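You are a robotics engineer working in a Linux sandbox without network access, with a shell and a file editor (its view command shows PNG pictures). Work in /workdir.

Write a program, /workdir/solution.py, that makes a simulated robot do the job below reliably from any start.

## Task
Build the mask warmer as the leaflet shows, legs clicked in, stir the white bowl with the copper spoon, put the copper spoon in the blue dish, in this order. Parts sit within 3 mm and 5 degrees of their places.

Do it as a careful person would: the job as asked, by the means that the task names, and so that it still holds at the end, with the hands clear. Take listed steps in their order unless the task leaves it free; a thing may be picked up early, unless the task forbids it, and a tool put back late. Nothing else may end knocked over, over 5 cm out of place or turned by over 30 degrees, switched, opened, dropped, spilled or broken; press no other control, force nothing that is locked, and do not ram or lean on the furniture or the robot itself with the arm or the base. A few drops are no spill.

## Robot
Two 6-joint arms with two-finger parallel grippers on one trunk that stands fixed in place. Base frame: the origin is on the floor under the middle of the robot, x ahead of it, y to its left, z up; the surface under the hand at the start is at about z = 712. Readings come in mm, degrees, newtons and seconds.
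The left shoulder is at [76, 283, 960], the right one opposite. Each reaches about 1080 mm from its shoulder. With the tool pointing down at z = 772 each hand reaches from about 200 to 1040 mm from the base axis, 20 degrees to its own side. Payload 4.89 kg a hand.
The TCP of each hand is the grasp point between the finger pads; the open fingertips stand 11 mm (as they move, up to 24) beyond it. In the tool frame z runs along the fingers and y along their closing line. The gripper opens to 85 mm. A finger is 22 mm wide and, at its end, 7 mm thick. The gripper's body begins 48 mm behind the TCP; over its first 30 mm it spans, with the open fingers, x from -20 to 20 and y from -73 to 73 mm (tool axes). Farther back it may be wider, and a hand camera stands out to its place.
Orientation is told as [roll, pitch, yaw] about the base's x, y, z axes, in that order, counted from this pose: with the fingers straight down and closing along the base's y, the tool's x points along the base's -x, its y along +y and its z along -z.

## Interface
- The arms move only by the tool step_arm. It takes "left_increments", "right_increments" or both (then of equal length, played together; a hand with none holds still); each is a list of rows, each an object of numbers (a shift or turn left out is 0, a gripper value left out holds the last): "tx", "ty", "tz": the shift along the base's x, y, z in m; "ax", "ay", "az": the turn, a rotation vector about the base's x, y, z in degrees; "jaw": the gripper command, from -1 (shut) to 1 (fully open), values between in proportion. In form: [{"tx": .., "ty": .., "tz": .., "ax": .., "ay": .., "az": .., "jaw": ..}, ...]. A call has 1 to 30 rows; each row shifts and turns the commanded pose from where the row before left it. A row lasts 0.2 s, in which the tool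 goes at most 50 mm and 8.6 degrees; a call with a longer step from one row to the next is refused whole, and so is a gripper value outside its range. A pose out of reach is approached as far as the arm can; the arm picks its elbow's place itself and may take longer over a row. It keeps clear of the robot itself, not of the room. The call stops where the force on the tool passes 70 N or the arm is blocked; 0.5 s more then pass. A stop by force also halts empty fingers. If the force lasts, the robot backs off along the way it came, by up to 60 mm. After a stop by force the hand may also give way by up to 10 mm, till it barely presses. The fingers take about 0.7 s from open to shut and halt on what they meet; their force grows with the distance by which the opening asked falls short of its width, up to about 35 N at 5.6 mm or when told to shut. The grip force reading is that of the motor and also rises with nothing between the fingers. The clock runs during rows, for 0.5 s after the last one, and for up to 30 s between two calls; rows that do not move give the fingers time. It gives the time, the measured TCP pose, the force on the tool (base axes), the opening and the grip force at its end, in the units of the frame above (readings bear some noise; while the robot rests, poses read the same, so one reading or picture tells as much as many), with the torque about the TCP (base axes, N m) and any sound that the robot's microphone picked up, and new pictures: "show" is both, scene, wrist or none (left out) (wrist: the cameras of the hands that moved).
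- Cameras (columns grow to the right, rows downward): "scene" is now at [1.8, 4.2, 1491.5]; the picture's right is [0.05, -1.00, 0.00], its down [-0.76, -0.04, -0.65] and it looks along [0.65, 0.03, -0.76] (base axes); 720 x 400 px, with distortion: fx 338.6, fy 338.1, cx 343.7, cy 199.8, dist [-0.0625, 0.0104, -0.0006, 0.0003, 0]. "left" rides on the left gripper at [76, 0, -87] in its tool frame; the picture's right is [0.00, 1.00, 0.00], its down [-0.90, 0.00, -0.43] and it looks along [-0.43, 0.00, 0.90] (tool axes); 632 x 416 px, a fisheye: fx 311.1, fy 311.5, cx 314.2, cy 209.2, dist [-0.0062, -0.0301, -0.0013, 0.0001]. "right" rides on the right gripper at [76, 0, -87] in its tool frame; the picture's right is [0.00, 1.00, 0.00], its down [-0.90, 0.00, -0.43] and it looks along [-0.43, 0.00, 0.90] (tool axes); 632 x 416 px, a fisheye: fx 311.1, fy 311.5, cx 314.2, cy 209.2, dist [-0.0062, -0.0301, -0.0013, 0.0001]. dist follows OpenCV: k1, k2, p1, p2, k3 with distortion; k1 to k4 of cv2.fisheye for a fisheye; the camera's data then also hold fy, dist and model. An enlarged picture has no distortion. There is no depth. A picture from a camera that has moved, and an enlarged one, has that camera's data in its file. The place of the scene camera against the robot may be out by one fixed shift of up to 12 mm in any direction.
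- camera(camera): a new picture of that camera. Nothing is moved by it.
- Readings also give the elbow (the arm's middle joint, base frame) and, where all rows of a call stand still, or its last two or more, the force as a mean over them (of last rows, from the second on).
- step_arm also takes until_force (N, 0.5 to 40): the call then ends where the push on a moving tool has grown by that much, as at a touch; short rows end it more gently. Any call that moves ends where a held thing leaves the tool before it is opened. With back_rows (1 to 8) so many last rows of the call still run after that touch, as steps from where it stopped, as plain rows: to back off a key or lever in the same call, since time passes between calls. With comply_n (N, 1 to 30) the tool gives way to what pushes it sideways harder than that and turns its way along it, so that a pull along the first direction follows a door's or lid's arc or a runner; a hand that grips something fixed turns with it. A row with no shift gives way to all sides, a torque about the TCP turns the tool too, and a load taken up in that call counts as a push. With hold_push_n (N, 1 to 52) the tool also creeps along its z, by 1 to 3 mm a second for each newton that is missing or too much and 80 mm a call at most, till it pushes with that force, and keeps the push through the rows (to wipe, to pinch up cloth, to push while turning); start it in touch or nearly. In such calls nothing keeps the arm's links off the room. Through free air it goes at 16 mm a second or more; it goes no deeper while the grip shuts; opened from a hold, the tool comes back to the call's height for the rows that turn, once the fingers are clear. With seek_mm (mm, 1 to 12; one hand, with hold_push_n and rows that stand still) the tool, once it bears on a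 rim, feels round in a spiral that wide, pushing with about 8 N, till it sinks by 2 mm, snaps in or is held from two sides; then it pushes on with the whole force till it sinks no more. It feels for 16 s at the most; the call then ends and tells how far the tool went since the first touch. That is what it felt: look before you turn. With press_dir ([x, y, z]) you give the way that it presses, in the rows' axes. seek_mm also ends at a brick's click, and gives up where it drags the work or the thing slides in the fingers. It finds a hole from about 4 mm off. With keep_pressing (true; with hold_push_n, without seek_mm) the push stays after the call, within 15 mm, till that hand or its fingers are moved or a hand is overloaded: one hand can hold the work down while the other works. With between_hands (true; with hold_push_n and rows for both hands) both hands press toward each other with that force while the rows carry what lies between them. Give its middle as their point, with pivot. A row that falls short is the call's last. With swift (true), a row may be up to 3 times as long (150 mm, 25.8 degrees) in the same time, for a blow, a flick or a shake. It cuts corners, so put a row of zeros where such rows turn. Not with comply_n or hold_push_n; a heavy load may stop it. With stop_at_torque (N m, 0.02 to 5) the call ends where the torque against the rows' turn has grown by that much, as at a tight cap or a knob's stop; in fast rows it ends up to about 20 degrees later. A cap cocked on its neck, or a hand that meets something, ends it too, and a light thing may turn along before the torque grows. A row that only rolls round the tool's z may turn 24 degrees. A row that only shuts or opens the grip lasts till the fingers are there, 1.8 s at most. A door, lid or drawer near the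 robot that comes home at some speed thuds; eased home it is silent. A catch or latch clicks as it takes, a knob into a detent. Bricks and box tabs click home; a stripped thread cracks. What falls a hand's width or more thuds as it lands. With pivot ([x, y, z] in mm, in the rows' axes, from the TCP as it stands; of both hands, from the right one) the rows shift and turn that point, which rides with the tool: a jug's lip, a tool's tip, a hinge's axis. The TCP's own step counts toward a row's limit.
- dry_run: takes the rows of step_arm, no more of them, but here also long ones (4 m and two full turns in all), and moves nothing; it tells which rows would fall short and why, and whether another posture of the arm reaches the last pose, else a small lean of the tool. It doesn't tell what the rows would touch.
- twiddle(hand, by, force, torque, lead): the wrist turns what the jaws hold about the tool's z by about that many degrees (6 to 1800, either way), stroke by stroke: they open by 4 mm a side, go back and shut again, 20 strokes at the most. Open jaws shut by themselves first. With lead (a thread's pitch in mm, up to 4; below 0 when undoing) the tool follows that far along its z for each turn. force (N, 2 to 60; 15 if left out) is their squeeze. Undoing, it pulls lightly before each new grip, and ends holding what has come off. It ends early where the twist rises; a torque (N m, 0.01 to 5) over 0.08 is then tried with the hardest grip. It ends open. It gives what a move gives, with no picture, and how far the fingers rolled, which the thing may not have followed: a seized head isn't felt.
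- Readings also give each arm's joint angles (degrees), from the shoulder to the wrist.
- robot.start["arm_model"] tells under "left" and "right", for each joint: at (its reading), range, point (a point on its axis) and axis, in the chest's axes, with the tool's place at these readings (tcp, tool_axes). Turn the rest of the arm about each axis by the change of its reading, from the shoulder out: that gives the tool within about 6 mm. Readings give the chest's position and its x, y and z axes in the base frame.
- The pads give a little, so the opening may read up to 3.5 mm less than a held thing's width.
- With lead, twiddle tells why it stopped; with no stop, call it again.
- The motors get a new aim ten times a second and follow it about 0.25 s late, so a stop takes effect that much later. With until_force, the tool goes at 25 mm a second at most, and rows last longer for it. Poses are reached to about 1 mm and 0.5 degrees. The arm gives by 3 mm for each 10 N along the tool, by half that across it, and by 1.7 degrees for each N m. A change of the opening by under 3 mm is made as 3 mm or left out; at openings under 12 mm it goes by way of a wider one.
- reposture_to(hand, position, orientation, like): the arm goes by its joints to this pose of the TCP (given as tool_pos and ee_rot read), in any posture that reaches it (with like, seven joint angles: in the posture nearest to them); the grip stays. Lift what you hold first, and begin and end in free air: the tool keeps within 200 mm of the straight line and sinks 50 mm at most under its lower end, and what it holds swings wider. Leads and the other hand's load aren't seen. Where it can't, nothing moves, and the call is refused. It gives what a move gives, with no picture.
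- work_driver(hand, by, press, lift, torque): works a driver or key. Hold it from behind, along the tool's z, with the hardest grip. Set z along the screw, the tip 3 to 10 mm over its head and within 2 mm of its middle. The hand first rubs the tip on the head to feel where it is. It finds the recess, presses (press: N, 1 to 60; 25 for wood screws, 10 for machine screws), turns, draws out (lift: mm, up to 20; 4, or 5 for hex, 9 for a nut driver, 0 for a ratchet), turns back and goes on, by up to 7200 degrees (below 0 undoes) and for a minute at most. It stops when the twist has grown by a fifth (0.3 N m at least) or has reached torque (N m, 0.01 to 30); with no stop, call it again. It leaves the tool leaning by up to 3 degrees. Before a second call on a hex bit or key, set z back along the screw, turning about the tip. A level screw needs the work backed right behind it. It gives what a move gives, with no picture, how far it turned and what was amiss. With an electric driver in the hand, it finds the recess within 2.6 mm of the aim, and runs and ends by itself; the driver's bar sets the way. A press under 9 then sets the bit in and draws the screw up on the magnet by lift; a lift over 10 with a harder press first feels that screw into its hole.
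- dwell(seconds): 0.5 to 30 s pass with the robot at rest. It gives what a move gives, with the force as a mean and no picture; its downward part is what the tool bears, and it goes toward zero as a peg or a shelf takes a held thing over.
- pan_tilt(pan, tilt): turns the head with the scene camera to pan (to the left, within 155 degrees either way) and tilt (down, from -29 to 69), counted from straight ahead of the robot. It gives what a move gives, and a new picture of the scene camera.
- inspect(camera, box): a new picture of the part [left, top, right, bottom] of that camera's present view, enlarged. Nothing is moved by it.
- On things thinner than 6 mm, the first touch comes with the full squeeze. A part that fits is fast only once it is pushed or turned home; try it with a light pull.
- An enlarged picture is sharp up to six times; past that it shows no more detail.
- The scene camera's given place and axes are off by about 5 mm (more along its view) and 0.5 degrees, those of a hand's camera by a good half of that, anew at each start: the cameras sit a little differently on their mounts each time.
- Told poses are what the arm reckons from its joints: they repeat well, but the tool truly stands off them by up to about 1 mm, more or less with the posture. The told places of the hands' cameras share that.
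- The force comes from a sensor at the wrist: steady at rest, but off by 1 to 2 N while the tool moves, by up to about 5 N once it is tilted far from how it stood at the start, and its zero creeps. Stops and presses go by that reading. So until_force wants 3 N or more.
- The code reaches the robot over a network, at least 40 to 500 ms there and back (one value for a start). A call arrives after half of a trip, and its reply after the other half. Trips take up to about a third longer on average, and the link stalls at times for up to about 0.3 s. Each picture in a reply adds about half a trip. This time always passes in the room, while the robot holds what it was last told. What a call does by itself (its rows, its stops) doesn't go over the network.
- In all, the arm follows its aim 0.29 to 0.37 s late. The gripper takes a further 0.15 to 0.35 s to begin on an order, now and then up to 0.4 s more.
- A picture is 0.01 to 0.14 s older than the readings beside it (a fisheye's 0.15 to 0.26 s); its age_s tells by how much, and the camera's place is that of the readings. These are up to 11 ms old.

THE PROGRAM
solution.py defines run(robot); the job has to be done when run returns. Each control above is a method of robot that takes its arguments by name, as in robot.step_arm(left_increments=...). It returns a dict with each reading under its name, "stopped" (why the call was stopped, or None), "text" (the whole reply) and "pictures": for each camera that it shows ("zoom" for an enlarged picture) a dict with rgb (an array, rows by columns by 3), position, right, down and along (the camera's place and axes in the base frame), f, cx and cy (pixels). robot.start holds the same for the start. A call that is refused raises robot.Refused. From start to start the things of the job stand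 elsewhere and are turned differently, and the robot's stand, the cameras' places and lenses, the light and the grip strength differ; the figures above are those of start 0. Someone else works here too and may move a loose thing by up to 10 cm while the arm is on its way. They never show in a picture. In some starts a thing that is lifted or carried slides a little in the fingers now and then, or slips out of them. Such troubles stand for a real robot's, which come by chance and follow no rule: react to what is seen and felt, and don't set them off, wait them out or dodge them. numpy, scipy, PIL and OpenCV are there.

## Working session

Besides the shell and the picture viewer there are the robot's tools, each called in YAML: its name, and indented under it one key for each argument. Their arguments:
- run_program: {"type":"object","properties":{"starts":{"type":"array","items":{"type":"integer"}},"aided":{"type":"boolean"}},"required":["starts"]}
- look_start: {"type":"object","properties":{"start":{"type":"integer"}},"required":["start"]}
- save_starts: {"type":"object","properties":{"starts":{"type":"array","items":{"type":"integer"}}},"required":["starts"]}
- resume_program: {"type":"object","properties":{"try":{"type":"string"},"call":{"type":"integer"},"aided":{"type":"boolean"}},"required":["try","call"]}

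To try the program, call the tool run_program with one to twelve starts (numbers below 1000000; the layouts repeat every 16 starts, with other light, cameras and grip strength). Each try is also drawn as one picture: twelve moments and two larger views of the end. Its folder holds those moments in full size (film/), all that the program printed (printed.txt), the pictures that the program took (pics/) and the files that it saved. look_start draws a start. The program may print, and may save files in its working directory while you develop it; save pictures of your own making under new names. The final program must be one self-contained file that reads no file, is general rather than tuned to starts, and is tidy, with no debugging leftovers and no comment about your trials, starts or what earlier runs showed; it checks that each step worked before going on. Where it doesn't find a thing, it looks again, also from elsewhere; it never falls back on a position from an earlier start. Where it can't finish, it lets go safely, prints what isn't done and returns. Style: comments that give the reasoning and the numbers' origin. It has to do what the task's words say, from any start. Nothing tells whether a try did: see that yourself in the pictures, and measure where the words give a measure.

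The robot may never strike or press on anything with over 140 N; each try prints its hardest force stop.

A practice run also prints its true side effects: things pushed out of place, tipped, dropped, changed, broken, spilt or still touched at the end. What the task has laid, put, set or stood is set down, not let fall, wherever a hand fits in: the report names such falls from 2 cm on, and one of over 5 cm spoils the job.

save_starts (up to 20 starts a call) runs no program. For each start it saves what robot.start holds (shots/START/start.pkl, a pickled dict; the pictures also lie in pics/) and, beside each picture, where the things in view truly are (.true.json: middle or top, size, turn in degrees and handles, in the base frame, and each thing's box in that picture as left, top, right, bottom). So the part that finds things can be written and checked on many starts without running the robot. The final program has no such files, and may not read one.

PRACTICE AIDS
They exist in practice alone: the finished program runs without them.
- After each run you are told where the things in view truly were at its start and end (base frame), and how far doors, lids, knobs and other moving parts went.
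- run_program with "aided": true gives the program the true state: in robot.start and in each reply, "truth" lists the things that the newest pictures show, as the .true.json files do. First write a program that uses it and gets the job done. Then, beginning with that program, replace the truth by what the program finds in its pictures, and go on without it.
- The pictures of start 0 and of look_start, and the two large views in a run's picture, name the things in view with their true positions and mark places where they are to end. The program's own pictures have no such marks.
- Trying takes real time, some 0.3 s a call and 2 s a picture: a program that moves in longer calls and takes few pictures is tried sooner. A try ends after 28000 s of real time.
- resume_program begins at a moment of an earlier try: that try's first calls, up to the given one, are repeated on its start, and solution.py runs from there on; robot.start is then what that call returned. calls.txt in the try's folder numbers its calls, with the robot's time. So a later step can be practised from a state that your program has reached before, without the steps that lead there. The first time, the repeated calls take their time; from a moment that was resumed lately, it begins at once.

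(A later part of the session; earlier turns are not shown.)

run_program:
  starts: [141,142,143,146,153,154,155,156,157,158,159,160]

```text
start 141: the program ran to its end; ended at 949 s after 350 calls; force stops 0; side effects: none; picture: runs/061_start141/film.png
truly, at the start (base frame, mm): red candle cup middle [586.0, -27.0, 727.0], turned -84.0 degrees; beeswax candle middle [579.0, -226.0, 732.0], turned -135.0 degrees; warming plate middle [957.0, 68.0, 721.0], turned -103.0 degrees; white bowl middle [702.0, -264.0, 744.0], turned -30.0 degrees; brass leg middle [871.0, 288.0, 765.0], turned -25.0 degrees; brass leg middle [850.0, 243.0, 765.0], turned -25.0 degrees; brass leg middle [828.0, 197.0, 765.0], turned -25.0 degrees; brass leg middle [807.0, 152.0, 765.0], turned -25.0 degrees; copper spoon middle [684.0, 79.0, 720.0], turned 176.0 degrees; blue dish top [495.0, -288.0, 715.0], turned -52.0 degrees; blue dish middle [495.0, -288.0, 719.0], turned -52.0 degrees; honey tin middle [383.0, -347.0, 722.0], turned -135.0 degrees; warmer base middle [768.0, -75.0, 722.0], turned -135.0 degrees; wrapped shea bar middle [446.0, -404.0, 722.0], turned -127.0 degrees; leg block middle [839.0, 220.0, 722.0], turned -115.0 degrees
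truly, at the end (base frame, mm): red candle cup middle [768.0, -75.0, 734.0], turned -83.0 degrees; beeswax candle middle [768.0, -75.0, 743.0], turned -120.0 degrees; warming plate middle [768.0, -74.0, 807.0], turned -135.0 degrees; white bowl middle [768.0, -74.0, 835.0], turned -45.0 degrees; brass leg middle [694.0, -75.0, 766.0], turned -59.0 degrees; brass leg middle [768.0, -1.0, 766.0], turned -63.0 degrees; brass leg middle [768.0, -148.0, 766.0], turned -79.0 degrees; brass leg middle [841.0, -75.0, 766.0], turned -77.0 degrees; copper spoon middle [493.0, -284.0, 724.0], turned -51.0 degrees; blue dish top [495.0, -288.0, 715.0], turned -52.0 degrees; pink gift box left side middle [338.0, -675.0, 713.0], turned to 0.0 degrees (shut 90.0, open 0.0); pink gift box middle [260.0, -597.0, 713.0], turned 135.0 degrees; pink gift box left front ear middle [407.0, -606.0, 713.0], turned to -0.0 degrees (shut 90.0, open 0.0); pink gift box front wall middle [328.0, -529.0, 713.0], turned to -0.0 degrees (shut 90.0, open 0.0)
truly, parts that move: pink gift box left side turns from 90 (shut) to 0 (open) degrees: 0 at the start, 0 to 0 on the way, 0 at the end; pink gift box left front ear turns from 90 (shut) to 0 (open) degrees: -0 at the start, -0 to -0 on the way, -0 at the end; pink gift box front wall turns from 90 (shut) to 0 (open) degrees: -0 at the start, -0 to -0 on the way, -0 at the end; pink gift box inner wall turns from 90 (shut) to 0 (open) degrees: 0 at the start, 0 to 0 on the way, 0 at the end; pink gift box right front ear turns from 90 (shut) to 0 (open) degrees: -0 at the start, -0 to -0 on the way, -0 at the end; pink gift box wall top turns from 90 (shut) to 0 (open) degrees: -0 at the start, -0 to -0 on the way, -0 at the end
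cpu 158 ['[90s c28] the cup is no longer there'] | The job is done.

start 142: the program ran to its end; ended at 785 s after 325 calls; force stops 0; side effects: none; picture: runs/061_start142/film.png
truly, at the start (base frame, mm): red candle cup middle [606.0, 62.0, 727.0], turned 113.0 degrees; beeswax candle middle [457.0, -58.0, 732.0], turned 109.0 degrees; warming plate middle [994.0, 86.0, 721.0], turned 139.0 degrees; white bowl middle [657.0, -145.0, 744.0], turned -30.0 degrees; brass leg middle [894.0, 324.0, 765.0], turned -22.0 degrees; brass leg middle [875.0, 278.0, 765.0], turned -22.0 degrees; brass leg middle [857.0, 231.0, 765.0], turned -22.0 degrees; brass leg middle [838.0, 185.0, 765.0], turned -22.0 degrees; copper spoon middle [704.0, 61.0, 720.0], turned 46.0 degrees; blue dish top [553.0, -244.0, 715.0], turned -41.0 degrees; blue dish middle [553.0, -244.0, 719.0], turned -41.0 degrees; honey tin middle [418.0, -312.0, 722.0], turned -135.0 degrees; wrapped shea bar middle [482.0, -368.0, 722.0], turned -127.0 degrees; warmer base middle [803.0, -40.0, 722.0], turned -135.0 degrees; flat oil bottle middle [547.0, -424.0, 721.0], turned -55.0 degrees; leaflet middle [898.0, -267.0, 845.0], turned -138.0 degrees
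truly, at the end (base frame, mm): red candle cup middle [803.0, -40.0, 734.0], turned 98.0 degrees; beeswax candle middle [803.0, -40.0, 743.0], turned 129.0 degrees; warming plate middle [803.0, -40.0, 807.0], turned 135.0 degrees; white bowl middle [805.0, -41.0, 835.0], turned -15.0 degrees; brass leg middle [730.0, -40.0, 766.0], turned -59.0 degrees; brass leg middle [803.0, 34.0, 766.0], turned -62.0 degrees; brass leg middle [803.0, -113.0, 766.0], turned -77.0 degrees; brass leg middle [877.0, -40.0, 766.0], turned -44.0 degrees; copper spoon middle [554.0, -245.0, 724.0], turned -40.0 degrees; blue dish top [553.0, -244.0, 715.0], turned -41.0 degrees; pink gift box left side middle [374.0, -640.0, 713.0], turned to 0.0 degrees (shut 90.0, open 0.0); pink gift box middle [295.0, -562.0, 713.0], turned 135.0 degrees; pink gift box left back ear middle [306.0, -707.0, 713.0], turned to 0.0 degrees (shut 90.0, open 0.0); pink gift box back wall middle [228.0, -629.0, 713.0], turned to -0.0 degrees (shut 90.0, open 0.0)
truly, parts that move: pink gift box left side turns from 90 (shut) to 0 (open) degrees: 0 at the start, 0 to 0 on the way, 0 at the end; pink gift box left back ear turns from 90 (shut) to 0 (open) degrees: 0 at the start, 0 to 0 on the way, 0 at the end; pink gift box back wall turns from 90 (shut) to 0 (open) degrees: -0 at the start, -0 to -0 on the way, -0 at the end; pink gift box right front ear turns from 90 (shut) to 0 (open) degrees: -0 at the start, -0 to -0 on the way, -0 at the end; pink gift box inner wall turns from 90 (shut) to 0 (open) degrees: 0 at the start, 0 to 0 on the way, 0 at the end; pink gift box wall top turns from 90 (shut) to 0 (open) degrees: -0 at the start, -0 to -0 on the way, -0 at the end
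cpu 104 ['[127s c49] the candle is no longer there'] | The job is done.

start 143: the program ran to its end; ended at 691 s after 311 calls; force stops 0; side effects: none; picture: runs/061_start143/film.png
truly, at the start (base frame, mm): red candle cup middle [489.0, 11.0, 727.0], turned -105.0 degrees; beeswax candle middle [463.0, -78.0, 732.0], turned 138.0 degrees; warming plate middle [902.0, 134.0, 721.0], turned -153.0 degrees; white bowl middle [596.0, -160.0, 744.0], turned -44.0 degrees; brass leg middle [839.0, 287.0, 765.0], turned -38.0 degrees; brass leg middle [808.0, 248.0, 765.0], turned -38.0 degrees; brass leg middle [778.0, 208.0, 765.0], turned -38.0 degrees; brass leg middle [747.0, 169.0, 765.0], turned -38.0 degrees; copper spoon middle [597.0, 102.0, 720.0], turned -132.0 degrees; blue dish top [421.0, -207.0, 715.0], turned -54.0 degrees; leaflet middle [877.0, -260.0, 845.0], turned -128.0 degrees; blue dish middle [421.0, -207.0, 719.0], turned -54.0 degrees; warmer base middle [697.0, -4.0, 722.0], turned -135.0 degrees; flat oil bottle middle [441.0, -389.0, 721.0], turned -55.0 degrees; wrapped shea bar middle [375.0, -333.0, 722.0], turned -127.0 degrees; leg block middle [793.0, 228.0, 722.0], turned -128.0 degrees
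truly, at the end (base frame, mm): red candle cup middle [697.0, -4.0, 734.0], turned -106.0 degrees; beeswax candle middle [697.0, -4.0, 743.0], turned 152.0 degrees; warming plate middle [697.0, -5.0, 807.0], turned -135.0 degrees; white bowl middle [697.0, -5.0, 835.0], turned -32.0 degrees; brass leg middle [624.0, -4.0, 766.0], turned -79.0 degrees; brass leg middle [697.0, 69.0, 766.0], turned -61.0 degrees; brass leg middle [697.0, -78.0, 766.0], turned -76.0 degrees; brass leg middle [771.0, -4.0, 766.0], turned -64.0 degrees; copper spoon middle [420.0, -205.0, 724.0], turned 126.0 degrees; blue dish top [421.0, -207.0, 715.0], turned -54.0 degrees; second window handle middle [732.0, -652.0, 1077.0], turned to 0.0 degrees (shut 0.0, open 90.0); pink gift box left side middle [268.0, -605.0, 713.0], turned to 0.0 degrees (shut 90.0, open 0.0); pink gift box left front ear middle [336.0, -536.0, 713.0], turned to -0.0 degrees (shut 90.0, open 0.0)
truly, parts that move: second window handle turns from 0 (shut) to 90 (open) degrees: 0 at the start, 0 to 0 on the way, 0 at the end; pink gift box left side turns from 90 (shut) to 0 (open) degrees: 0 at the start, 0 to 0 on the way, 0 at the end; pink gift box left front ear turns from 90 (shut) to 0 (open) degrees: -0 at the start, -0 to -0 on the way, -0 at the end; pink gift box inner wall turns from 90 (shut) to 0 (open) degrees: 0 at the start, 0 to 0 on the way, 0 at the end; pink gift box wall top turns from 90 (shut) to 0 (open) degrees: -0 at the start, -0 to -0 on the way, -0 at the end
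cpu 84 ['[408s c197] the bowl is not between the fingers', '[441s c213] the bowl is not between the fingers', '[473s c229] the bowl is not between the fingers'] | The job is done.

start 146: the program ran to its end; ended at 879 s after 373 calls; force stops 0; side effects: none; picture: runs/061_start146/film.png
truly, at the start (base frame, mm): red candle cup middle [446.0, -98.0, 727.0], turned 139.0 degrees; beeswax candle middle [385.0, -167.0, 732.0], turned -36.0 degrees; warming plate middle [898.0, 80.0, 721.0], turned 164.0 degrees; white bowl middle [536.0, -250.0, 744.0], turned -60.0 degrees; brass leg middle [775.0, 164.0, 765.0], turned -61.0 degrees; brass leg middle [731.0, 141.0, 765.0], turned -61.0 degrees; brass leg middle [687.0, 117.0, 765.0], turned -61.0 degrees; brass leg middle [643.0, 93.0, 765.0], turned -61.0 degrees; copper spoon middle [533.0, 0.0, 720.0], turned 87.0 degrees; blue dish top [372.0, -305.0, 715.0], turned -40.0 degrees; leaflet middle [767.0, -386.0, 845.0], turned -142.0 degrees; blue dish middle [372.0, -305.0, 719.0], turned -40.0 degrees; flat oil bottle middle [406.0, -495.0, 721.0], turned -55.0 degrees; wrapped shea bar middle [340.0, -439.0, 722.0], turned -127.0 degrees; warmer base middle [662.0, -110.0, 722.0], turned -135.0 degrees; honey tin middle [277.0, -382.0, 722.0], turned -135.0 degrees
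truly, at the end (base frame, mm): red candle cup middle [662.0, -110.0, 734.0], turned 154.0 degrees; beeswax candle middle [662.0, -110.0, 743.0], turned -18.0 degrees; warming plate middle [662.0, -109.0, 807.0], turned 135.0 degrees; white bowl middle [662.0, -108.0, 835.0], turned -52.0 degrees; brass leg middle [588.0, -110.0, 766.0], turned -79.0 degrees; brass leg middle [662.0, -36.0, 766.0], turned -81.0 degrees; brass leg middle [662.0, -184.0, 766.0], turned -80.0 degrees; brass leg middle [735.0, -110.0, 766.0], turned -80.0 degrees; copper spoon middle [374.0, -305.0, 724.0], turned -38.0 degrees; blue dish top [372.0, -305.0, 715.0], turned -40.0 degrees; second window handle middle [697.0, -758.0, 1077.0], turned to 0.0 degrees (shut 0.0, open 90.0); pink gift box left front ear middle [301.0, -641.0, 713.0], turned to -0.0 degrees (shut 90.0, open 0.0)
truly, parts that move: second window handle turns from 0 (shut) to 90 (open) degrees: 0 at the start, 0 to 0 on the way, 0 at the end; pink gift box left front ear turns from 90 (shut) to 0 (open) degrees: -0 at the start, -0 to -0 on the way, -0 at the end; pink gift box inner wall turns from 90 (shut) to 0 (open) degrees: 0 at the start, 0 to 0 on the way, 0 at the end; pink gift box right front ear turns from 90 (shut) to 0 (open) degrees: -0 at the start, -0 to -0 on the way, -0 at the end; pink gift box wall top turns from 90 (shut) to 0 (open) degrees: -0 at the start, -0 to -0 on the way, -0 at the end
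cpu 144 ['[124s c50] the candle is no longer there', '[405s c183] the leg is not in the fingers as it was taken', '[599s c278] the bowl is not in the fingers as it was taken'] | The job is done.

start 153: the program ran to its end; ended at 752 s after 318 calls; force stops 0; side effects: none; picture: runs/061_start153/film.png
truly, at the start (base frame, mm): red candle cup middle [364.0, -101.0, 727.0], turned 2.0 degrees; beeswax candle middle [446.0, -68.0, 732.0], turned -54.0 degrees; warming plate middle [820.0, 42.0, 721.0], turned -73.0 degrees; white bowl middle [545.0, -258.0, 744.0], turned 34.0 degrees; brass leg middle [759.0, 237.0, 765.0], turned -36.0 degrees; brass leg middle [729.0, 197.0, 765.0], turned -36.0 degrees; brass leg middle [699.0, 156.0, 765.0], turned -36.0 degrees; brass leg middle [670.0, 116.0, 765.0], turned -36.0 degrees; copper spoon middle [515.0, 52.0, 720.0], turned 64.0 degrees; blue dish top [324.0, -249.0, 715.0], turned -38.0 degrees; leg block middle [714.0, 177.0, 722.0], turned -126.0 degrees; leaflet middle [867.0, -258.0, 845.0], turned -132.0 degrees; second window handle middle [661.0, -723.0, 1077.0], turned to 0.0 degrees (shut 0.0, open 90.0); warmer base middle [627.0, -75.0, 722.0], turned -135.0 degrees
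truly, at the end (base frame, mm): red candle cup middle [626.0, -75.0, 734.0], turned 18.0 degrees; beeswax candle middle [627.0, -75.0, 743.0], turned -38.0 degrees; warming plate middle [626.0, -75.0, 807.0], turned -45.0 degrees; white bowl middle [626.0, -73.0, 835.0], turned 52.0 degrees; brass leg middle [553.0, -75.0, 766.0], turned -57.0 degrees; brass leg middle [626.0, -1.0, 766.0], turned -78.0 degrees; brass leg middle [626.0, -148.0, 766.0], turned -77.0 degrees; copper spoon middle [321.0, -255.0, 724.0], turned 143.0 degrees; blue dish top [324.0, -249.0, 715.0], turned -38.0 degrees; second window handle middle [661.0, -723.0, 1077.0], turned to 0.0 degrees (shut 0.0, open 90.0); pink gift box left front ear middle [266.0, -606.0, 713.0], turned to -0.0 degrees (shut 90.0, open 0.0)
truly, parts that move: second window handle turns from 0 (shut) to 90 (open) degrees: 0 at the start, 0 to 0 on the way, 0 at the end; pink gift box left front ear turns from 90 (shut) to 0 (open) degrees: -0 at the start, -0 to -0 on the way, -0 at the end; pink gift box inner wall turns from 90 (shut) to 0 (open) degrees: 0 at the start, 0 to 0 on the way, 0 at the end; pink gift box wall top turns from 90 (shut) to 0 (open) degrees: -0 at the start, -0 to -0 on the way, -0 at the end
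cpu 110 ['[374s c178] stopped in row 10 (left hand): the held thing left the tool; th', '[614s c271] the spoon has slipped out or turned over', '[620s c275] the spoon has slipped out or turned over'] | The job is done.

start 154: the program ran to its end; ended at 787 s after 329 calls; force stops 0; side effects: none; picture: runs/061_start154/film.png
truly, at the start (base frame, mm): red candle cup middle [508.0, -147.0, 727.0], turned -2.0 degrees; beeswax candle middle [447.0, -203.0, 732.0], turned 143.0 degrees; warming plate middle [829.0, 1.0, 721.0], turned 165.0 degrees; white bowl middle [581.0, -288.0, 744.0], turned 46.0 degrees; brass leg middle [796.0, 226.0, 765.0], turned -31.0 degrees; brass leg middle [770.0, 183.0, 765.0], turned -31.0 degrees; brass leg middle [744.0, 140.0, 765.0], turned -31.0 degrees; brass leg middle [718.0, 97.0, 765.0], turned -31.0 degrees; copper spoon middle [589.0, -28.0, 720.0], turned 41.0 degrees; blue dish top [435.0, -330.0, 715.0], turned -41.0 degrees; blue dish middle [435.0, -330.0, 719.0], turned -41.0 degrees; leg block middle [757.0, 162.0, 722.0], turned -121.0 degrees; warmer base middle [697.0, -146.0, 722.0], turned -135.0 degrees; leaflet middle [831.0, -346.0, 845.0], turned -128.0 degrees; honey tin middle [312.0, -418.0, 722.0], turned -135.0 degrees
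truly, at the end (base frame, mm): red candle cup middle [696.0, -146.0, 734.0], turned 13.0 degrees; beeswax candle middle [697.0, -146.0, 743.0], turned 158.0 degrees; warming plate middle [696.0, -145.0, 807.0], turned 135.0 degrees; white bowl middle [696.0, -145.0, 835.0], turned 63.0 degrees; brass leg middle [624.0, -146.0, 766.0], turned -56.0 degrees; brass leg middle [697.0, -72.0, 766.0], turned -81.0 degrees; brass leg middle [697.0, -219.0, 766.0], turned -81.0 degrees; copper spoon middle [431.0, -337.0, 724.0], turned -45.0 degrees; blue dish top [435.0, -330.0, 715.0], turned -41.0 degrees; pink gift box left front ear middle [336.0, -677.0, 713.0], turned to -0.0 degrees (shut 90.0, open 0.0); pink gift box wall top middle [276.0, -581.0, 713.0], turned to -0.0 degrees (shut 90.0, open 0.0); pink gift box inner wall middle [295.0, -562.0, 713.0], turned to 0.0 degrees (shut 90.0, open 0.0); pink gift box front wall middle [257.0, -600.0, 713.0], turned to -0.0 degrees (shut 90.0, open 0.0); second window handle middle [732.0, -794.0, 1077.0], turned to 0.0 degrees (shut 0.0, open 90.0)
truly, parts that move: pink gift box left front ear turns from 90 (shut) to 0 (open) degrees: -0 at the start, -0 to -0 on the way, -0 at the end; pink gift box wall top turns from 90 (shut) to 0 (open) degrees: -0 at the start, -0 to -0 on the way, -0 at the end; pink gift box inner wall turns from 90 (shut) to 0 (open) degrees: 0 at the start, 0 to 0 on the way, 0 at the end; pink gift box front wall turns from 90 (shut) to 0 (open) degrees: -0 at the start, -0 to -0 on the way, -0 at the end; second window handle turns from 0 (shut) to 90 (open) degrees: 0 at the start, 0 to 0 on the way, 0 at the end
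cpu 86 ['[250s c109] the leg has slid down in the fingers', '[293s c130] the leg has slid down in the fingers', '[391s c176] the leg has slid down in the fingers'] | The job is done.

start 155: the program ran to its end; ended at 696 s after 268 calls; force stops 0; side effects: none; picture: runs/061_start155/film.png
truly, at the start (base frame, mm): red candle cup middle [701.0, 137.0, 727.0], turned 115.0 degrees; beeswax candle middle [605.0, -158.0, 732.0], turned 97.0 degrees; warming plate middle [1019.0, 161.0, 721.0], turned -64.0 degrees; white bowl middle [717.0, -220.0, 744.0], turned -47.0 degrees; brass leg middle [881.0, 272.0, 765.0], turned -52.0 degrees; brass leg middle [841.0, 242.0, 765.0], turned -52.0 degrees; brass leg middle [802.0, 211.0, 765.0], turned -52.0 degrees; brass leg middle [762.0, 181.0, 765.0], turned -52.0 degrees; copper spoon middle [572.0, -8.0, 720.0], turned -143.0 degrees; blue dish top [488.0, -209.0, 715.0], turned -43.0 degrees; blue dish middle [488.0, -209.0, 719.0], turned -43.0 degrees; flat oil bottle middle [512.0, -389.0, 721.0], turned -55.0 degrees; warmer base middle [768.0, -4.0, 722.0], turned -135.0 degrees; wrapped shea bar middle [446.0, -333.0, 722.0], turned -127.0 degrees; leaflet middle [1029.0, -187.0, 845.0], turned -137.0 degrees; honey tin middle [383.0, -276.0, 722.0], turned -135.0 degrees
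truly, at the end (base frame, mm): red candle cup middle [767.0, -4.0, 734.0], turned 115.0 degrees; beeswax candle middle [767.0, -5.0, 743.0], turned 113.0 degrees; warming plate middle [767.0, -4.0, 807.0], turned -135.0 degrees; white bowl middle [768.0, -4.0, 835.0], turned -63.0 degrees; brass leg middle [694.0, -4.0, 766.0], turned -77.0 degrees; brass leg middle [768.0, 69.0, 766.0], turned -62.0 degrees; brass leg middle [768.0, -78.0, 766.0], turned -77.0 degrees; brass leg middle [842.0, -4.0, 766.0], turned -61.0 degrees; copper spoon middle [487.0, -208.0, 724.0], turned 136.0 degrees; blue dish top [488.0, -209.0, 715.0], turned -43.0 degrees; pink gift box left side middle [338.0, -605.0, 713.0], turned to 0.0 degrees (shut 90.0, open 0.0); pink gift box left back ear middle [271.0, -672.0, 713.0], turned to 0.0 degrees (shut 90.0, open 0.0)
truly, parts that move: pink gift box left side turns from 90 (shut) to 0 (open) degrees: 0 at the start, 0 to 0 on the way, 0 at the end; pink gift box left back ear turns from 90 (shut) to 0 (open) degrees: 0 at the start, 0 to 0 on the way, 0 at the end; pink gift box inner wall turns from 90 (shut) to 0 (open) degrees: 0 at the start, 0 to 0 on the way, 0 at the end; pink gift box wall top turns from 90 (shut) to 0 (open) degrees: -0 at the start, -0 to -0 on the way, -0 at the end
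cpu 80 [] | The job is done.

start 156: the program ran to its end; ended at 774 s after 291 calls; force stops 0; side effects: none; picture: runs/061_start156/film.png
truly, at the start (base frame, mm): red candle cup middle [538.0, 78.0, 727.0], turned 156.0 degrees; beeswax candle middle [586.0, -28.0, 732.0], turned -114.0 degrees; warming plate middle [965.0, 187.0, 721.0], turned -45.0 degrees; white bowl middle [684.0, -110.0, 744.0], turned 173.0 degrees; brass leg middle [912.0, 399.0, 765.0], turned -27.0 degrees; brass leg middle [889.0, 354.0, 765.0], turned -27.0 degrees; brass leg middle [866.0, 310.0, 765.0], turned -27.0 degrees; brass leg middle [843.0, 266.0, 765.0], turned -27.0 degrees; copper spoon middle [668.0, 203.0, 720.0], turned -110.0 degrees; blue dish top [486.0, -116.0, 715.0], turned -47.0 degrees; blue dish middle [486.0, -116.0, 719.0], turned -47.0 degrees; wrapped shea bar middle [446.0, -262.0, 722.0], turned -127.0 degrees; honey tin middle [383.0, -206.0, 722.0], turned -135.0 degrees; flat oil bottle middle [512.0, -318.0, 721.0], turned -55.0 degrees
truly, at the end (base frame, mm): red candle cup middle [767.0, 66.0, 734.0], turned 156.0 degrees; beeswax candle middle [768.0, 65.0, 743.0], turned -99.0 degrees; warming plate middle [767.0, 66.0, 807.0], turned -135.0 degrees; white bowl middle [768.0, 65.0, 835.0], turned -173.0 degrees; brass leg middle [693.0, 66.0, 766.0], turned -41.0 degrees; brass leg middle [767.0, 140.0, 766.0], turned -64.0 degrees; brass leg middle [767.0, -7.0, 766.0], turned -65.0 degrees; brass leg middle [840.0, 66.0, 766.0], turned -64.0 degrees; copper spoon middle [491.0, -118.0, 724.0], turned 133.0 degrees; blue dish top [486.0, -116.0, 715.0], turned -47.0 degrees; pink gift box left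 back ear middle [271.0, -601.0, 713.0], turned to 0.0 degrees (shut 90.0, open 0.0); pink gift box left side middle [338.0, -534.0, 713.0], turned to 0.0 degrees (shut 90.0, open 0.0)
truly, parts that move: pink gift box left back ear turns from 90 (shut) to 0 (open) degrees: 0 at the start, 0 to 0 on the way, 0 at the end; pink gift box left side turns from 90 (shut) to 0 (open) degrees: 0 at the start, 0 to 0 on the way, 0 at the end; pink gift box inner wall turns from 90 (shut) to 0 (open) degrees: 0 at the start, 0 to 0 on the way, 0 at the end; pink gift box right front ear turns from 90 (shut) to 0 (open) degrees: -0 at the start, -0 to -0 on the way, -0 at the end; pink gift box wall top turns from 90 (shut) to 0 (open) degrees: -0 at the start, -0 to -0 on the way, -0 at the end
cpu 89 ['[429s c168] the leg did not click'] | The job is done.

start 157: the program ran to its end; ended at 839 s after 345 calls; force stops 0; side effects: none; picture: runs/061_start157/film.png
truly, at the start (base frame, mm): red candle cup middle [586.0, -27.0, 727.0], turned -84.0 degrees; beeswax candle middle [579.0, -226.0, 732.0], turned -135.0 degrees; warming plate middle [957.0, 68.0, 721.0], turned -103.0 degrees; white bowl middle [702.0, -264.0, 744.0], turned -30.0 degrees; brass leg middle [871.0, 288.0, 765.0], turned -25.0 degrees; brass leg middle [850.0, 243.0, 765.0], turned -25.0 degrees; brass leg middle [828.0, 197.0, 765.0], turned -25.0 degrees; brass leg middle [807.0, 152.0, 765.0], turned -25.0 degrees; copper spoon middle [684.0, 79.0, 720.0], turned 176.0 degrees; blue dish top [495.0, -288.0, 715.0], turned -52.0 degrees; second window handle middle [803.0, -723.0, 1077.0], turned to 0.0 degrees (shut 0.0, open 90.0); blue dish middle [495.0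, -288.0, 719.0], turned -52.0 degrees; flat oil bottle middle [512.0, -460.0, 721.0], turned -55.0 degrees; wrapped shea bar middle [446.0, -404.0, 722.0], turned -127.0 degrees; leg block middle [839.0, 220.0, 722.0], turned -115.0 degrees; leaflet middle [978.0, -299.0, 845.0], turned -140.0 degrees
truly, at the end (base frame, mm): red candle cup middle [768.0, -76.0, 734.0], turned -83.0 degrees; beeswax candle middle [768.0, -76.0, 743.0], turned -105.0 degrees; warming plate middle [768.0, -74.0, 807.0], turned -135.0 degrees; white bowl middle [768.0, -75.0, 835.0], turned -47.0 degrees; brass leg middle [694.0, -75.0, 766.0], turned -59.0 degrees; brass leg middle [768.0, -2.0, 766.0], turned -63.0 degrees; brass leg middle [768.0, -149.0, 766.0], turned -78.0 degrees; brass leg middle [841.0, -75.0, 766.0], turned -78.0 degrees; copper spoon middle [497.0, -290.0, 724.0], turned -51.0 degrees; blue dish top [495.0, -288.0, 715.0], turned -52.0 degrees; pink gift box left side middle [338.0, -675.0, 713.0], turned to 0.0 degrees (shut 90.0, open 0.0); pink gift box middle [260.0, -597.0, 713.0], turned 135.0 degrees; pink gift box left front ear middle [407.0, -606.0, 713.0], turned to -0.0 degrees (shut 90.0, open 0.0); pink gift box front wall middle [328.0, -529.0, 713.0], turned to -0.0 degrees (shut 90.0, open 0.0)
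truly, parts that move: second window handle turns from 0 (shut) to 90 (open) degrees: 0 at the start, 0 to 0 on the way, 0 at the end; pink gift box left side turns from 90 (shut) to 0 (open) degrees: 0 at the start, 0 to 0 on the way, 0 at the end; pink gift box left front ear turns from 90 (shut) to 0 (open) degrees: -0 at the start, -0 to -0 on the way, -0 at the end; pink gift box front wall turns from 90 (shut) to 0 (open) degrees: -0 at the start, -0 to -0 on the way, -0 at the end; pink gift box inner wall turns from 90 (shut) to 0 (open) degrees: 0 at the start, 0 to 0 on the way, 0 at the end; pink gift box right front ear turns from 90 (shut) to 0 (open) degrees: -0 at the start, -0 to -0 on the way, -0 at the end; pink gift box wall top turns from 90 (shut) to 0 (open) degrees: -0 at the start, -0 to -0 on the way, -0 at the end
cpu 151 ['[82s c27] the cup is no longer there', '[560s c252] the bowl is not between the fingers'] | The job is done.

start 158: the program ran to its end; ended at 884 s after 326 calls; force stops 0; side effects: none; picture: runs/061_start158/film.png
truly, at the start (base frame, mm): red candle cup middle [606.0, 62.0, 727.0], turned 113.0 degrees; beeswax candle middle [457.0, -58.0, 732.0], turned 109.0 degrees; warming plate middle [994.0, 86.0, 721.0], turned 139.0 degrees; white bowl middle [657.0, -145.0, 744.0], turned -30.0 degrees; brass leg middle [894.0, 324.0, 765.0], turned -22.0 degrees; brass leg middle [875.0, 278.0, 765.0], turned -22.0 degrees; brass leg middle [857.0, 231.0, 765.0], turned -22.0 degrees; brass leg middle [838.0, 185.0, 765.0], turned -22.0 degrees; copper spoon middle [704.0, 61.0, 720.0], turned 46.0 degrees; blue dish top [553.0, -244.0, 715.0], turned -41.0 degrees; blue dish middle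 [553.0, -244.0, 719.0], turned -41.0 degrees; wrapped shea bar middle [482.0, -368.0, 722.0], turned -127.0 degrees; leaflet middle [898.0, -267.0, 845.0], turned -138.0 degrees; honey tin middle [418.0, -312.0, 722.0], turned -135.0 degrees; flat oil bottle middle [547.0, -424.0, 721.0], turned -55.0 degrees; leg block middle [866.0, 254.0, 722.0], turned -112.0 degrees
truly, at the end (base frame, mm): red candle cup middle [803.0, -40.0, 734.0], turned 113.0 degrees; beeswax candle middle [805.0, -40.0, 743.0], turned 124.0 degrees; warming plate middle [803.0, -40.0, 807.0], turned 135.0 degrees; white bowl middle [803.0, -41.0, 835.0], turned -14.0 degrees; brass leg middle [730.0, -40.0, 766.0], turned -60.0 degrees; brass leg middle [803.0, 34.0, 766.0], turned -61.0 degrees; brass leg middle [803.0, -113.0, 766.0], turned -76.0 degrees; copper spoon middle [548.0, -243.0, 724.0], turned -41.0 degrees; blue dish top [553.0, -244.0, 715.0], turned -41.0 degrees; pink gift box left side middle [374.0, -640.0, 713.0], turned to 0.0 degrees (shut 90.0, open 0.0); pink gift box middle [295.0, -562.0, 713.0], turned 135.0 degrees; pink gift box left back ear middle [306.0, -707.0, 713.0], turned to 0.0 degrees (shut 90.0, open 0.0); pink gift box back wall middle [228.0, -629.0, 713.0], turned to -0.0 degrees (shut 90.0, open 0.0)
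truly, parts that move: pink gift box left side turns from 90 (shut) to 0 (open) degrees: 0 at the start, 0 to 0 on the way, 0 at the end; pink gift box left back ear turns from 90 (shut) to 0 (open) degrees: 0 at the start, 0 to 0 on the way, 0 at the end; pink gift box back wall turns from 90 (shut) to 0 (open) degrees: -0 at the start, -0 to -0 on the way, -0 at the end; pink gift box right front ear turns from 90 (shut) to 0 (open) degrees: -0 at the start, -0 to -0 on the way, -0 at the end; pink gift box inner wall turns from 90 (shut) to 0 (open) degrees: 0 at the start, 0 to 0 on the way, 0 at the end; pink gift box wall top turns from 90 (shut) to 0 (open) degrees: -0 at the start, -0 to -0 on the way, -0 at the end
cpu 122 ['[574s c234] the bowl is not between the fingers'] | The job is done.

start 159: the program ran to its end; ended at 742 s after 298 calls; force stops 0; side effects: none; picture: runs/061_start159/film.png
truly, at the start (base frame, mm): red candle cup middle [489.0, 11.0, 727.0], turned -105.0 degrees; beeswax candle middle [463.0, -78.0, 732.0], turned 138.0 degrees; warming plate middle [902.0, 134.0, 721.0], turned -153.0 degrees; white bowl middle [596.0, -160.0, 744.0], turned -44.0 degrees; brass leg middle [839.0, 287.0, 765.0], turned -38.0 degrees; brass leg middle [808.0, 248.0, 765.0], turned -38.0 degrees; brass leg middle [778.0, 208.0, 765.0], turned -38.0 degrees; brass leg middle [747.0, 169.0, 765.0], turned -38.0 degrees; copper spoon middle [597.0, 102.0, 720.0], turned -132.0 degrees; blue dish top [421.0, -207.0, 715.0], turned -54.0 degrees; leg block middle [793.0, 228.0, 722.0], turned -128.0 degrees; blue dish middle [421.0, -207.0, 719.0], turned -54.0 degrees; wrapped shea bar middle [375.0, -333.0, 722.0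], turned -127.0 degrees; flat oil bottle middle [441.0, -389.0, 721.0], turned -55.0 degrees; warmer base middle [697.0, -4.0, 722.0], turned -135.0 degrees; honey tin middle [312.0, -276.0, 722.0], turned -135.0 degrees
truly, at the end (base frame, mm): red candle cup middle [697.0, -5.0, 734.0], turned -106.0 degrees; beeswax candle middle [696.0, -5.0, 743.0], turned 151.0 degrees; warming plate middle [697.0, -5.0, 807.0], turned -136.0 degrees; white bowl middle [697.0, -6.0, 835.0], turned -29.0 degrees; brass leg middle [624.0, -4.0, 766.0], turned -76.0 degrees; brass leg middle [697.0, 69.0, 766.0], turned -61.0 degrees; brass leg middle [697.0, -78.0, 766.0], turned -76.0 degrees; brass leg middle [771.0, -5.0, 766.0], turned -61.0 degrees; copper spoon middle [421.0, -205.0, 724.0], turned 126.0 degrees; blue dish top [421.0, -207.0, 715.0], turned -54.0 degrees; second window handle middle [732.0, -652.0, 1077.0], turned to 0.0 degrees (shut 0.0, open 90.0); pink gift box left side middle [268.0, -605.0, 713.0], turned to 0.0 degrees (shut 90.0, open 0.0); pink gift box left front ear middle [336.0, -536.0, 713.0], turned to -0.0 degrees (shut 90.0, open 0.0)
truly, parts that move: second window handle turns from 0 (shut) to 90 (open) degrees: 0 at the start, 0 to 0 on the way, 0 at the end; pink gift box left side turns from 90 (shut) to 0 (open) degrees: 0 at the start, 0 to 0 on the way, 0 at the end; pink gift box left front ear turns from 90 (shut) to 0 (open) degrees: -0 at the start, -0 to -0 on the way, -0 at the end; pink gift box inner wall turns from 90 (shut) to 0 (open) degrees: 0 at the start, 0 to 0 on the way, 0 at the end; pink gift box wall top turns from 90 (shut) to 0 (open) degrees: -0 at the start, -0 to -0 on the way, -0 at the end
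cpu 79 ['[464s c200] the bowl is not between the fingers', '[502s c216] the bowl is not between the fingers'] | The job is done.

start 160: the program ran to its end; ended at 810 s after 332 calls; force stops 0; side effects: none; picture: runs/061_start160/film.png
truly, at the start (base frame, mm): red candle cup middle [580.0, -33.0, 727.0], turned 127.0 degrees; beeswax candle middle [462.0, -5.0, 732.0], turned 83.0 degrees; warming plate middle [963.0, 150.0, 721.0], turned 45.0 degrees; white bowl middle [645.0, -150.0, 744.0], turned -42.0 degrees; brass leg middle [901.0, 318.0, 765.0], turned -69.0 degrees; brass leg middle [854.0, 300.0, 765.0], turned -69.0 degrees; brass leg middle [808.0, 282.0, 765.0], turned -69.0 degrees; brass leg middle [761.0, 263.0, 765.0], turned -69.0 degrees; copper spoon middle [648.0, 102.0, 720.0], turned 61.0 degrees; blue dish top [536.0, -241.0, 715.0], turned -39.0 degrees; blue dish middle [536.0, -241.0, 719.0], turned -39.0 degrees; leg block middle [831.0, 291.0, 722.0], turned -159.0 degrees; honey tin middle [383.0, -276.0, 722.0], turned -135.0 degrees; wrapped shea bar middle [446.0, -333.0, 722.0], turned -127.0 degrees; flat oil bottle middle [512.0, -389.0, 721.0], turned -55.0 degrees; warmer base middle [768.0, -4.0, 722.0], turned -135.0 degrees
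truly, at the end (base frame, mm): red candle cup middle [767.0, -5.0, 734.0], turned 141.0 degrees; beeswax candle middle [767.0, -5.0, 743.0], turned 98.0 degrees; warming plate middle [767.0, -5.0, 807.0], turned -45.0 degrees; white bowl middle [766.0, -6.0, 835.0], turned -23.0 degrees; brass leg middle [694.0, -4.0, 766.0], turned -106.0 degrees; brass leg middle [768.0, 69.0, 766.0], turned -91.0 degrees; brass leg middle [768.0, -78.0, 766.0], turned -106.0 degrees; brass leg middle [841.0, -4.0, 766.0], turned -73.0 degrees; copper spoon middle [534.0, -241.0, 724.0], turned -39.0 degrees; blue dish top [536.0, -241.0, 715.0], turned -39.0 degrees; pink gift box left side middle [338.0, -605.0, 713.0], turned to 0.0 degrees (shut 90.0, open 0.0); pink gift box left back ear middle [271.0, -672.0, 713.0], turned to 0.0 degrees (shut 90.0, open 0.0)
truly, parts that move: pink gift box left side turns from 90 (shut) to 0 (open) degrees: 0 at the start, 0 to 0 on the way, 0 at the end; pink gift box left back ear turns from 90 (shut) to 0 (open) degrees: 0 at the start, 0 to 0 on the way, 0 at the end; pink gift box inner wall turns from 90 (shut) to 0 (open) degrees: 0 at the start, 0 to 0 on the way, 0 at the end; pink gift box wall top turns from 90 (shut) to 0 (open) degrees: -0 at the start, -0 to -0 on the way, -0 at the end
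cpu 103 ['[567s c245] the bowl is not between the fingers'] | The job is done.
```

```bash
cd /workdir/dev; ls; wc -l p*.py dbg.py; cat build.sh; cat lg.sh sum.sh
```

```text
all.py
ba.py
ba2.py
ba3.py
ba4.py
blob.py
build.sh
dbg.py
e.py
e1.py
e2.py
e3.py
e4.py
e5.py
ed.py
ex.sh
fade.py
final.py
fixes.pkl
geo.pkl
geo.py
h.py
kin.py
layouts.json
lg.sh
lib0.py
mkstage.py
mont.py
obs.py
ov.py
p1_geom.py
p2.bak
p2_shapes.py
p3.bak
p3_vision.py
p4_arm.py
p5.bak
p5_world.py
p6.bak
p6_job.py
probe2.py
probe_stir.py
recs.py
s1.py
s2.py
st.py
stage.py
sum.sh
sv.py
sv2.pkl
sv2.py
t1.py
t10.py
t11.py
t12.py
t13.py
t14.py
t15.py
t16.py
t17.py
t18.py
t19.py
t2.py
t20.py
t21.py
t22.py
t23.py
t24.py
t25.py
t26.py
t27.py
t28.py
t29.py
t3.py
t30.py
t31.py
t32.py
t33.py
t34.py
t35.py
t36.py
t4.py
t5.py
t6.py
t7.py
t8.py
t9.py
util.py
vt.py
   87 p1_geom.py
  246 p2_shapes.py
  260 p3_vision.py
  129 p4_arm.py
  335 p5_world.py
  558 p6_job.py
   13 probe2.py
   20 probe_stir.py
   77 dbg.py
 1725 total
#!/bin/sh
cd /workdir/dev
cat p1_geom.py p2_shapes.py p3_vision.py p4_arm.py p5_world.py p6_job.py > all.py
grep -v '#DBG' all.py > final.py
if [ "$1" = final ]; then cp final.py ../solution.py; else cat all.py dbg.py $1 > ../solution.py; fi
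python -c "import time;t=time.time();exec(open('/workdir/solution.py').read());print('ok',round(time.time()-t,1))"
#!/bin/sh
# lg.sh run start from_call to_call
awk -v a=$3 -v b=$4 '{ if (match($0,/^\[[0-9]+s c[0-9]+\]/)) { s=substr($0,RSTART,RLENGTH); sub(/.* c/,"",s); sub(/\]/,"",s); c=s+0 } if (c>=a && c<=b) print }' /workdir/runs/$1_start$2/log.txt | grep -v "^  File\|~~~\|^    [a-z]\|ease_off" | sed 's/array//g; s/  */ /g' | cut -c1-${5:-190}
#!/bin/sh
# sum.sh run : specks and seeks per start
for d in /workdir/runs/$1_start*; do echo ${d##*start} $(grep -h specks $d/log.txt | sed 's/specks//') seeks $(grep -c "since the first touch" $d/log.txt) $(grep -c thud $d/log.txt)thud; done
```

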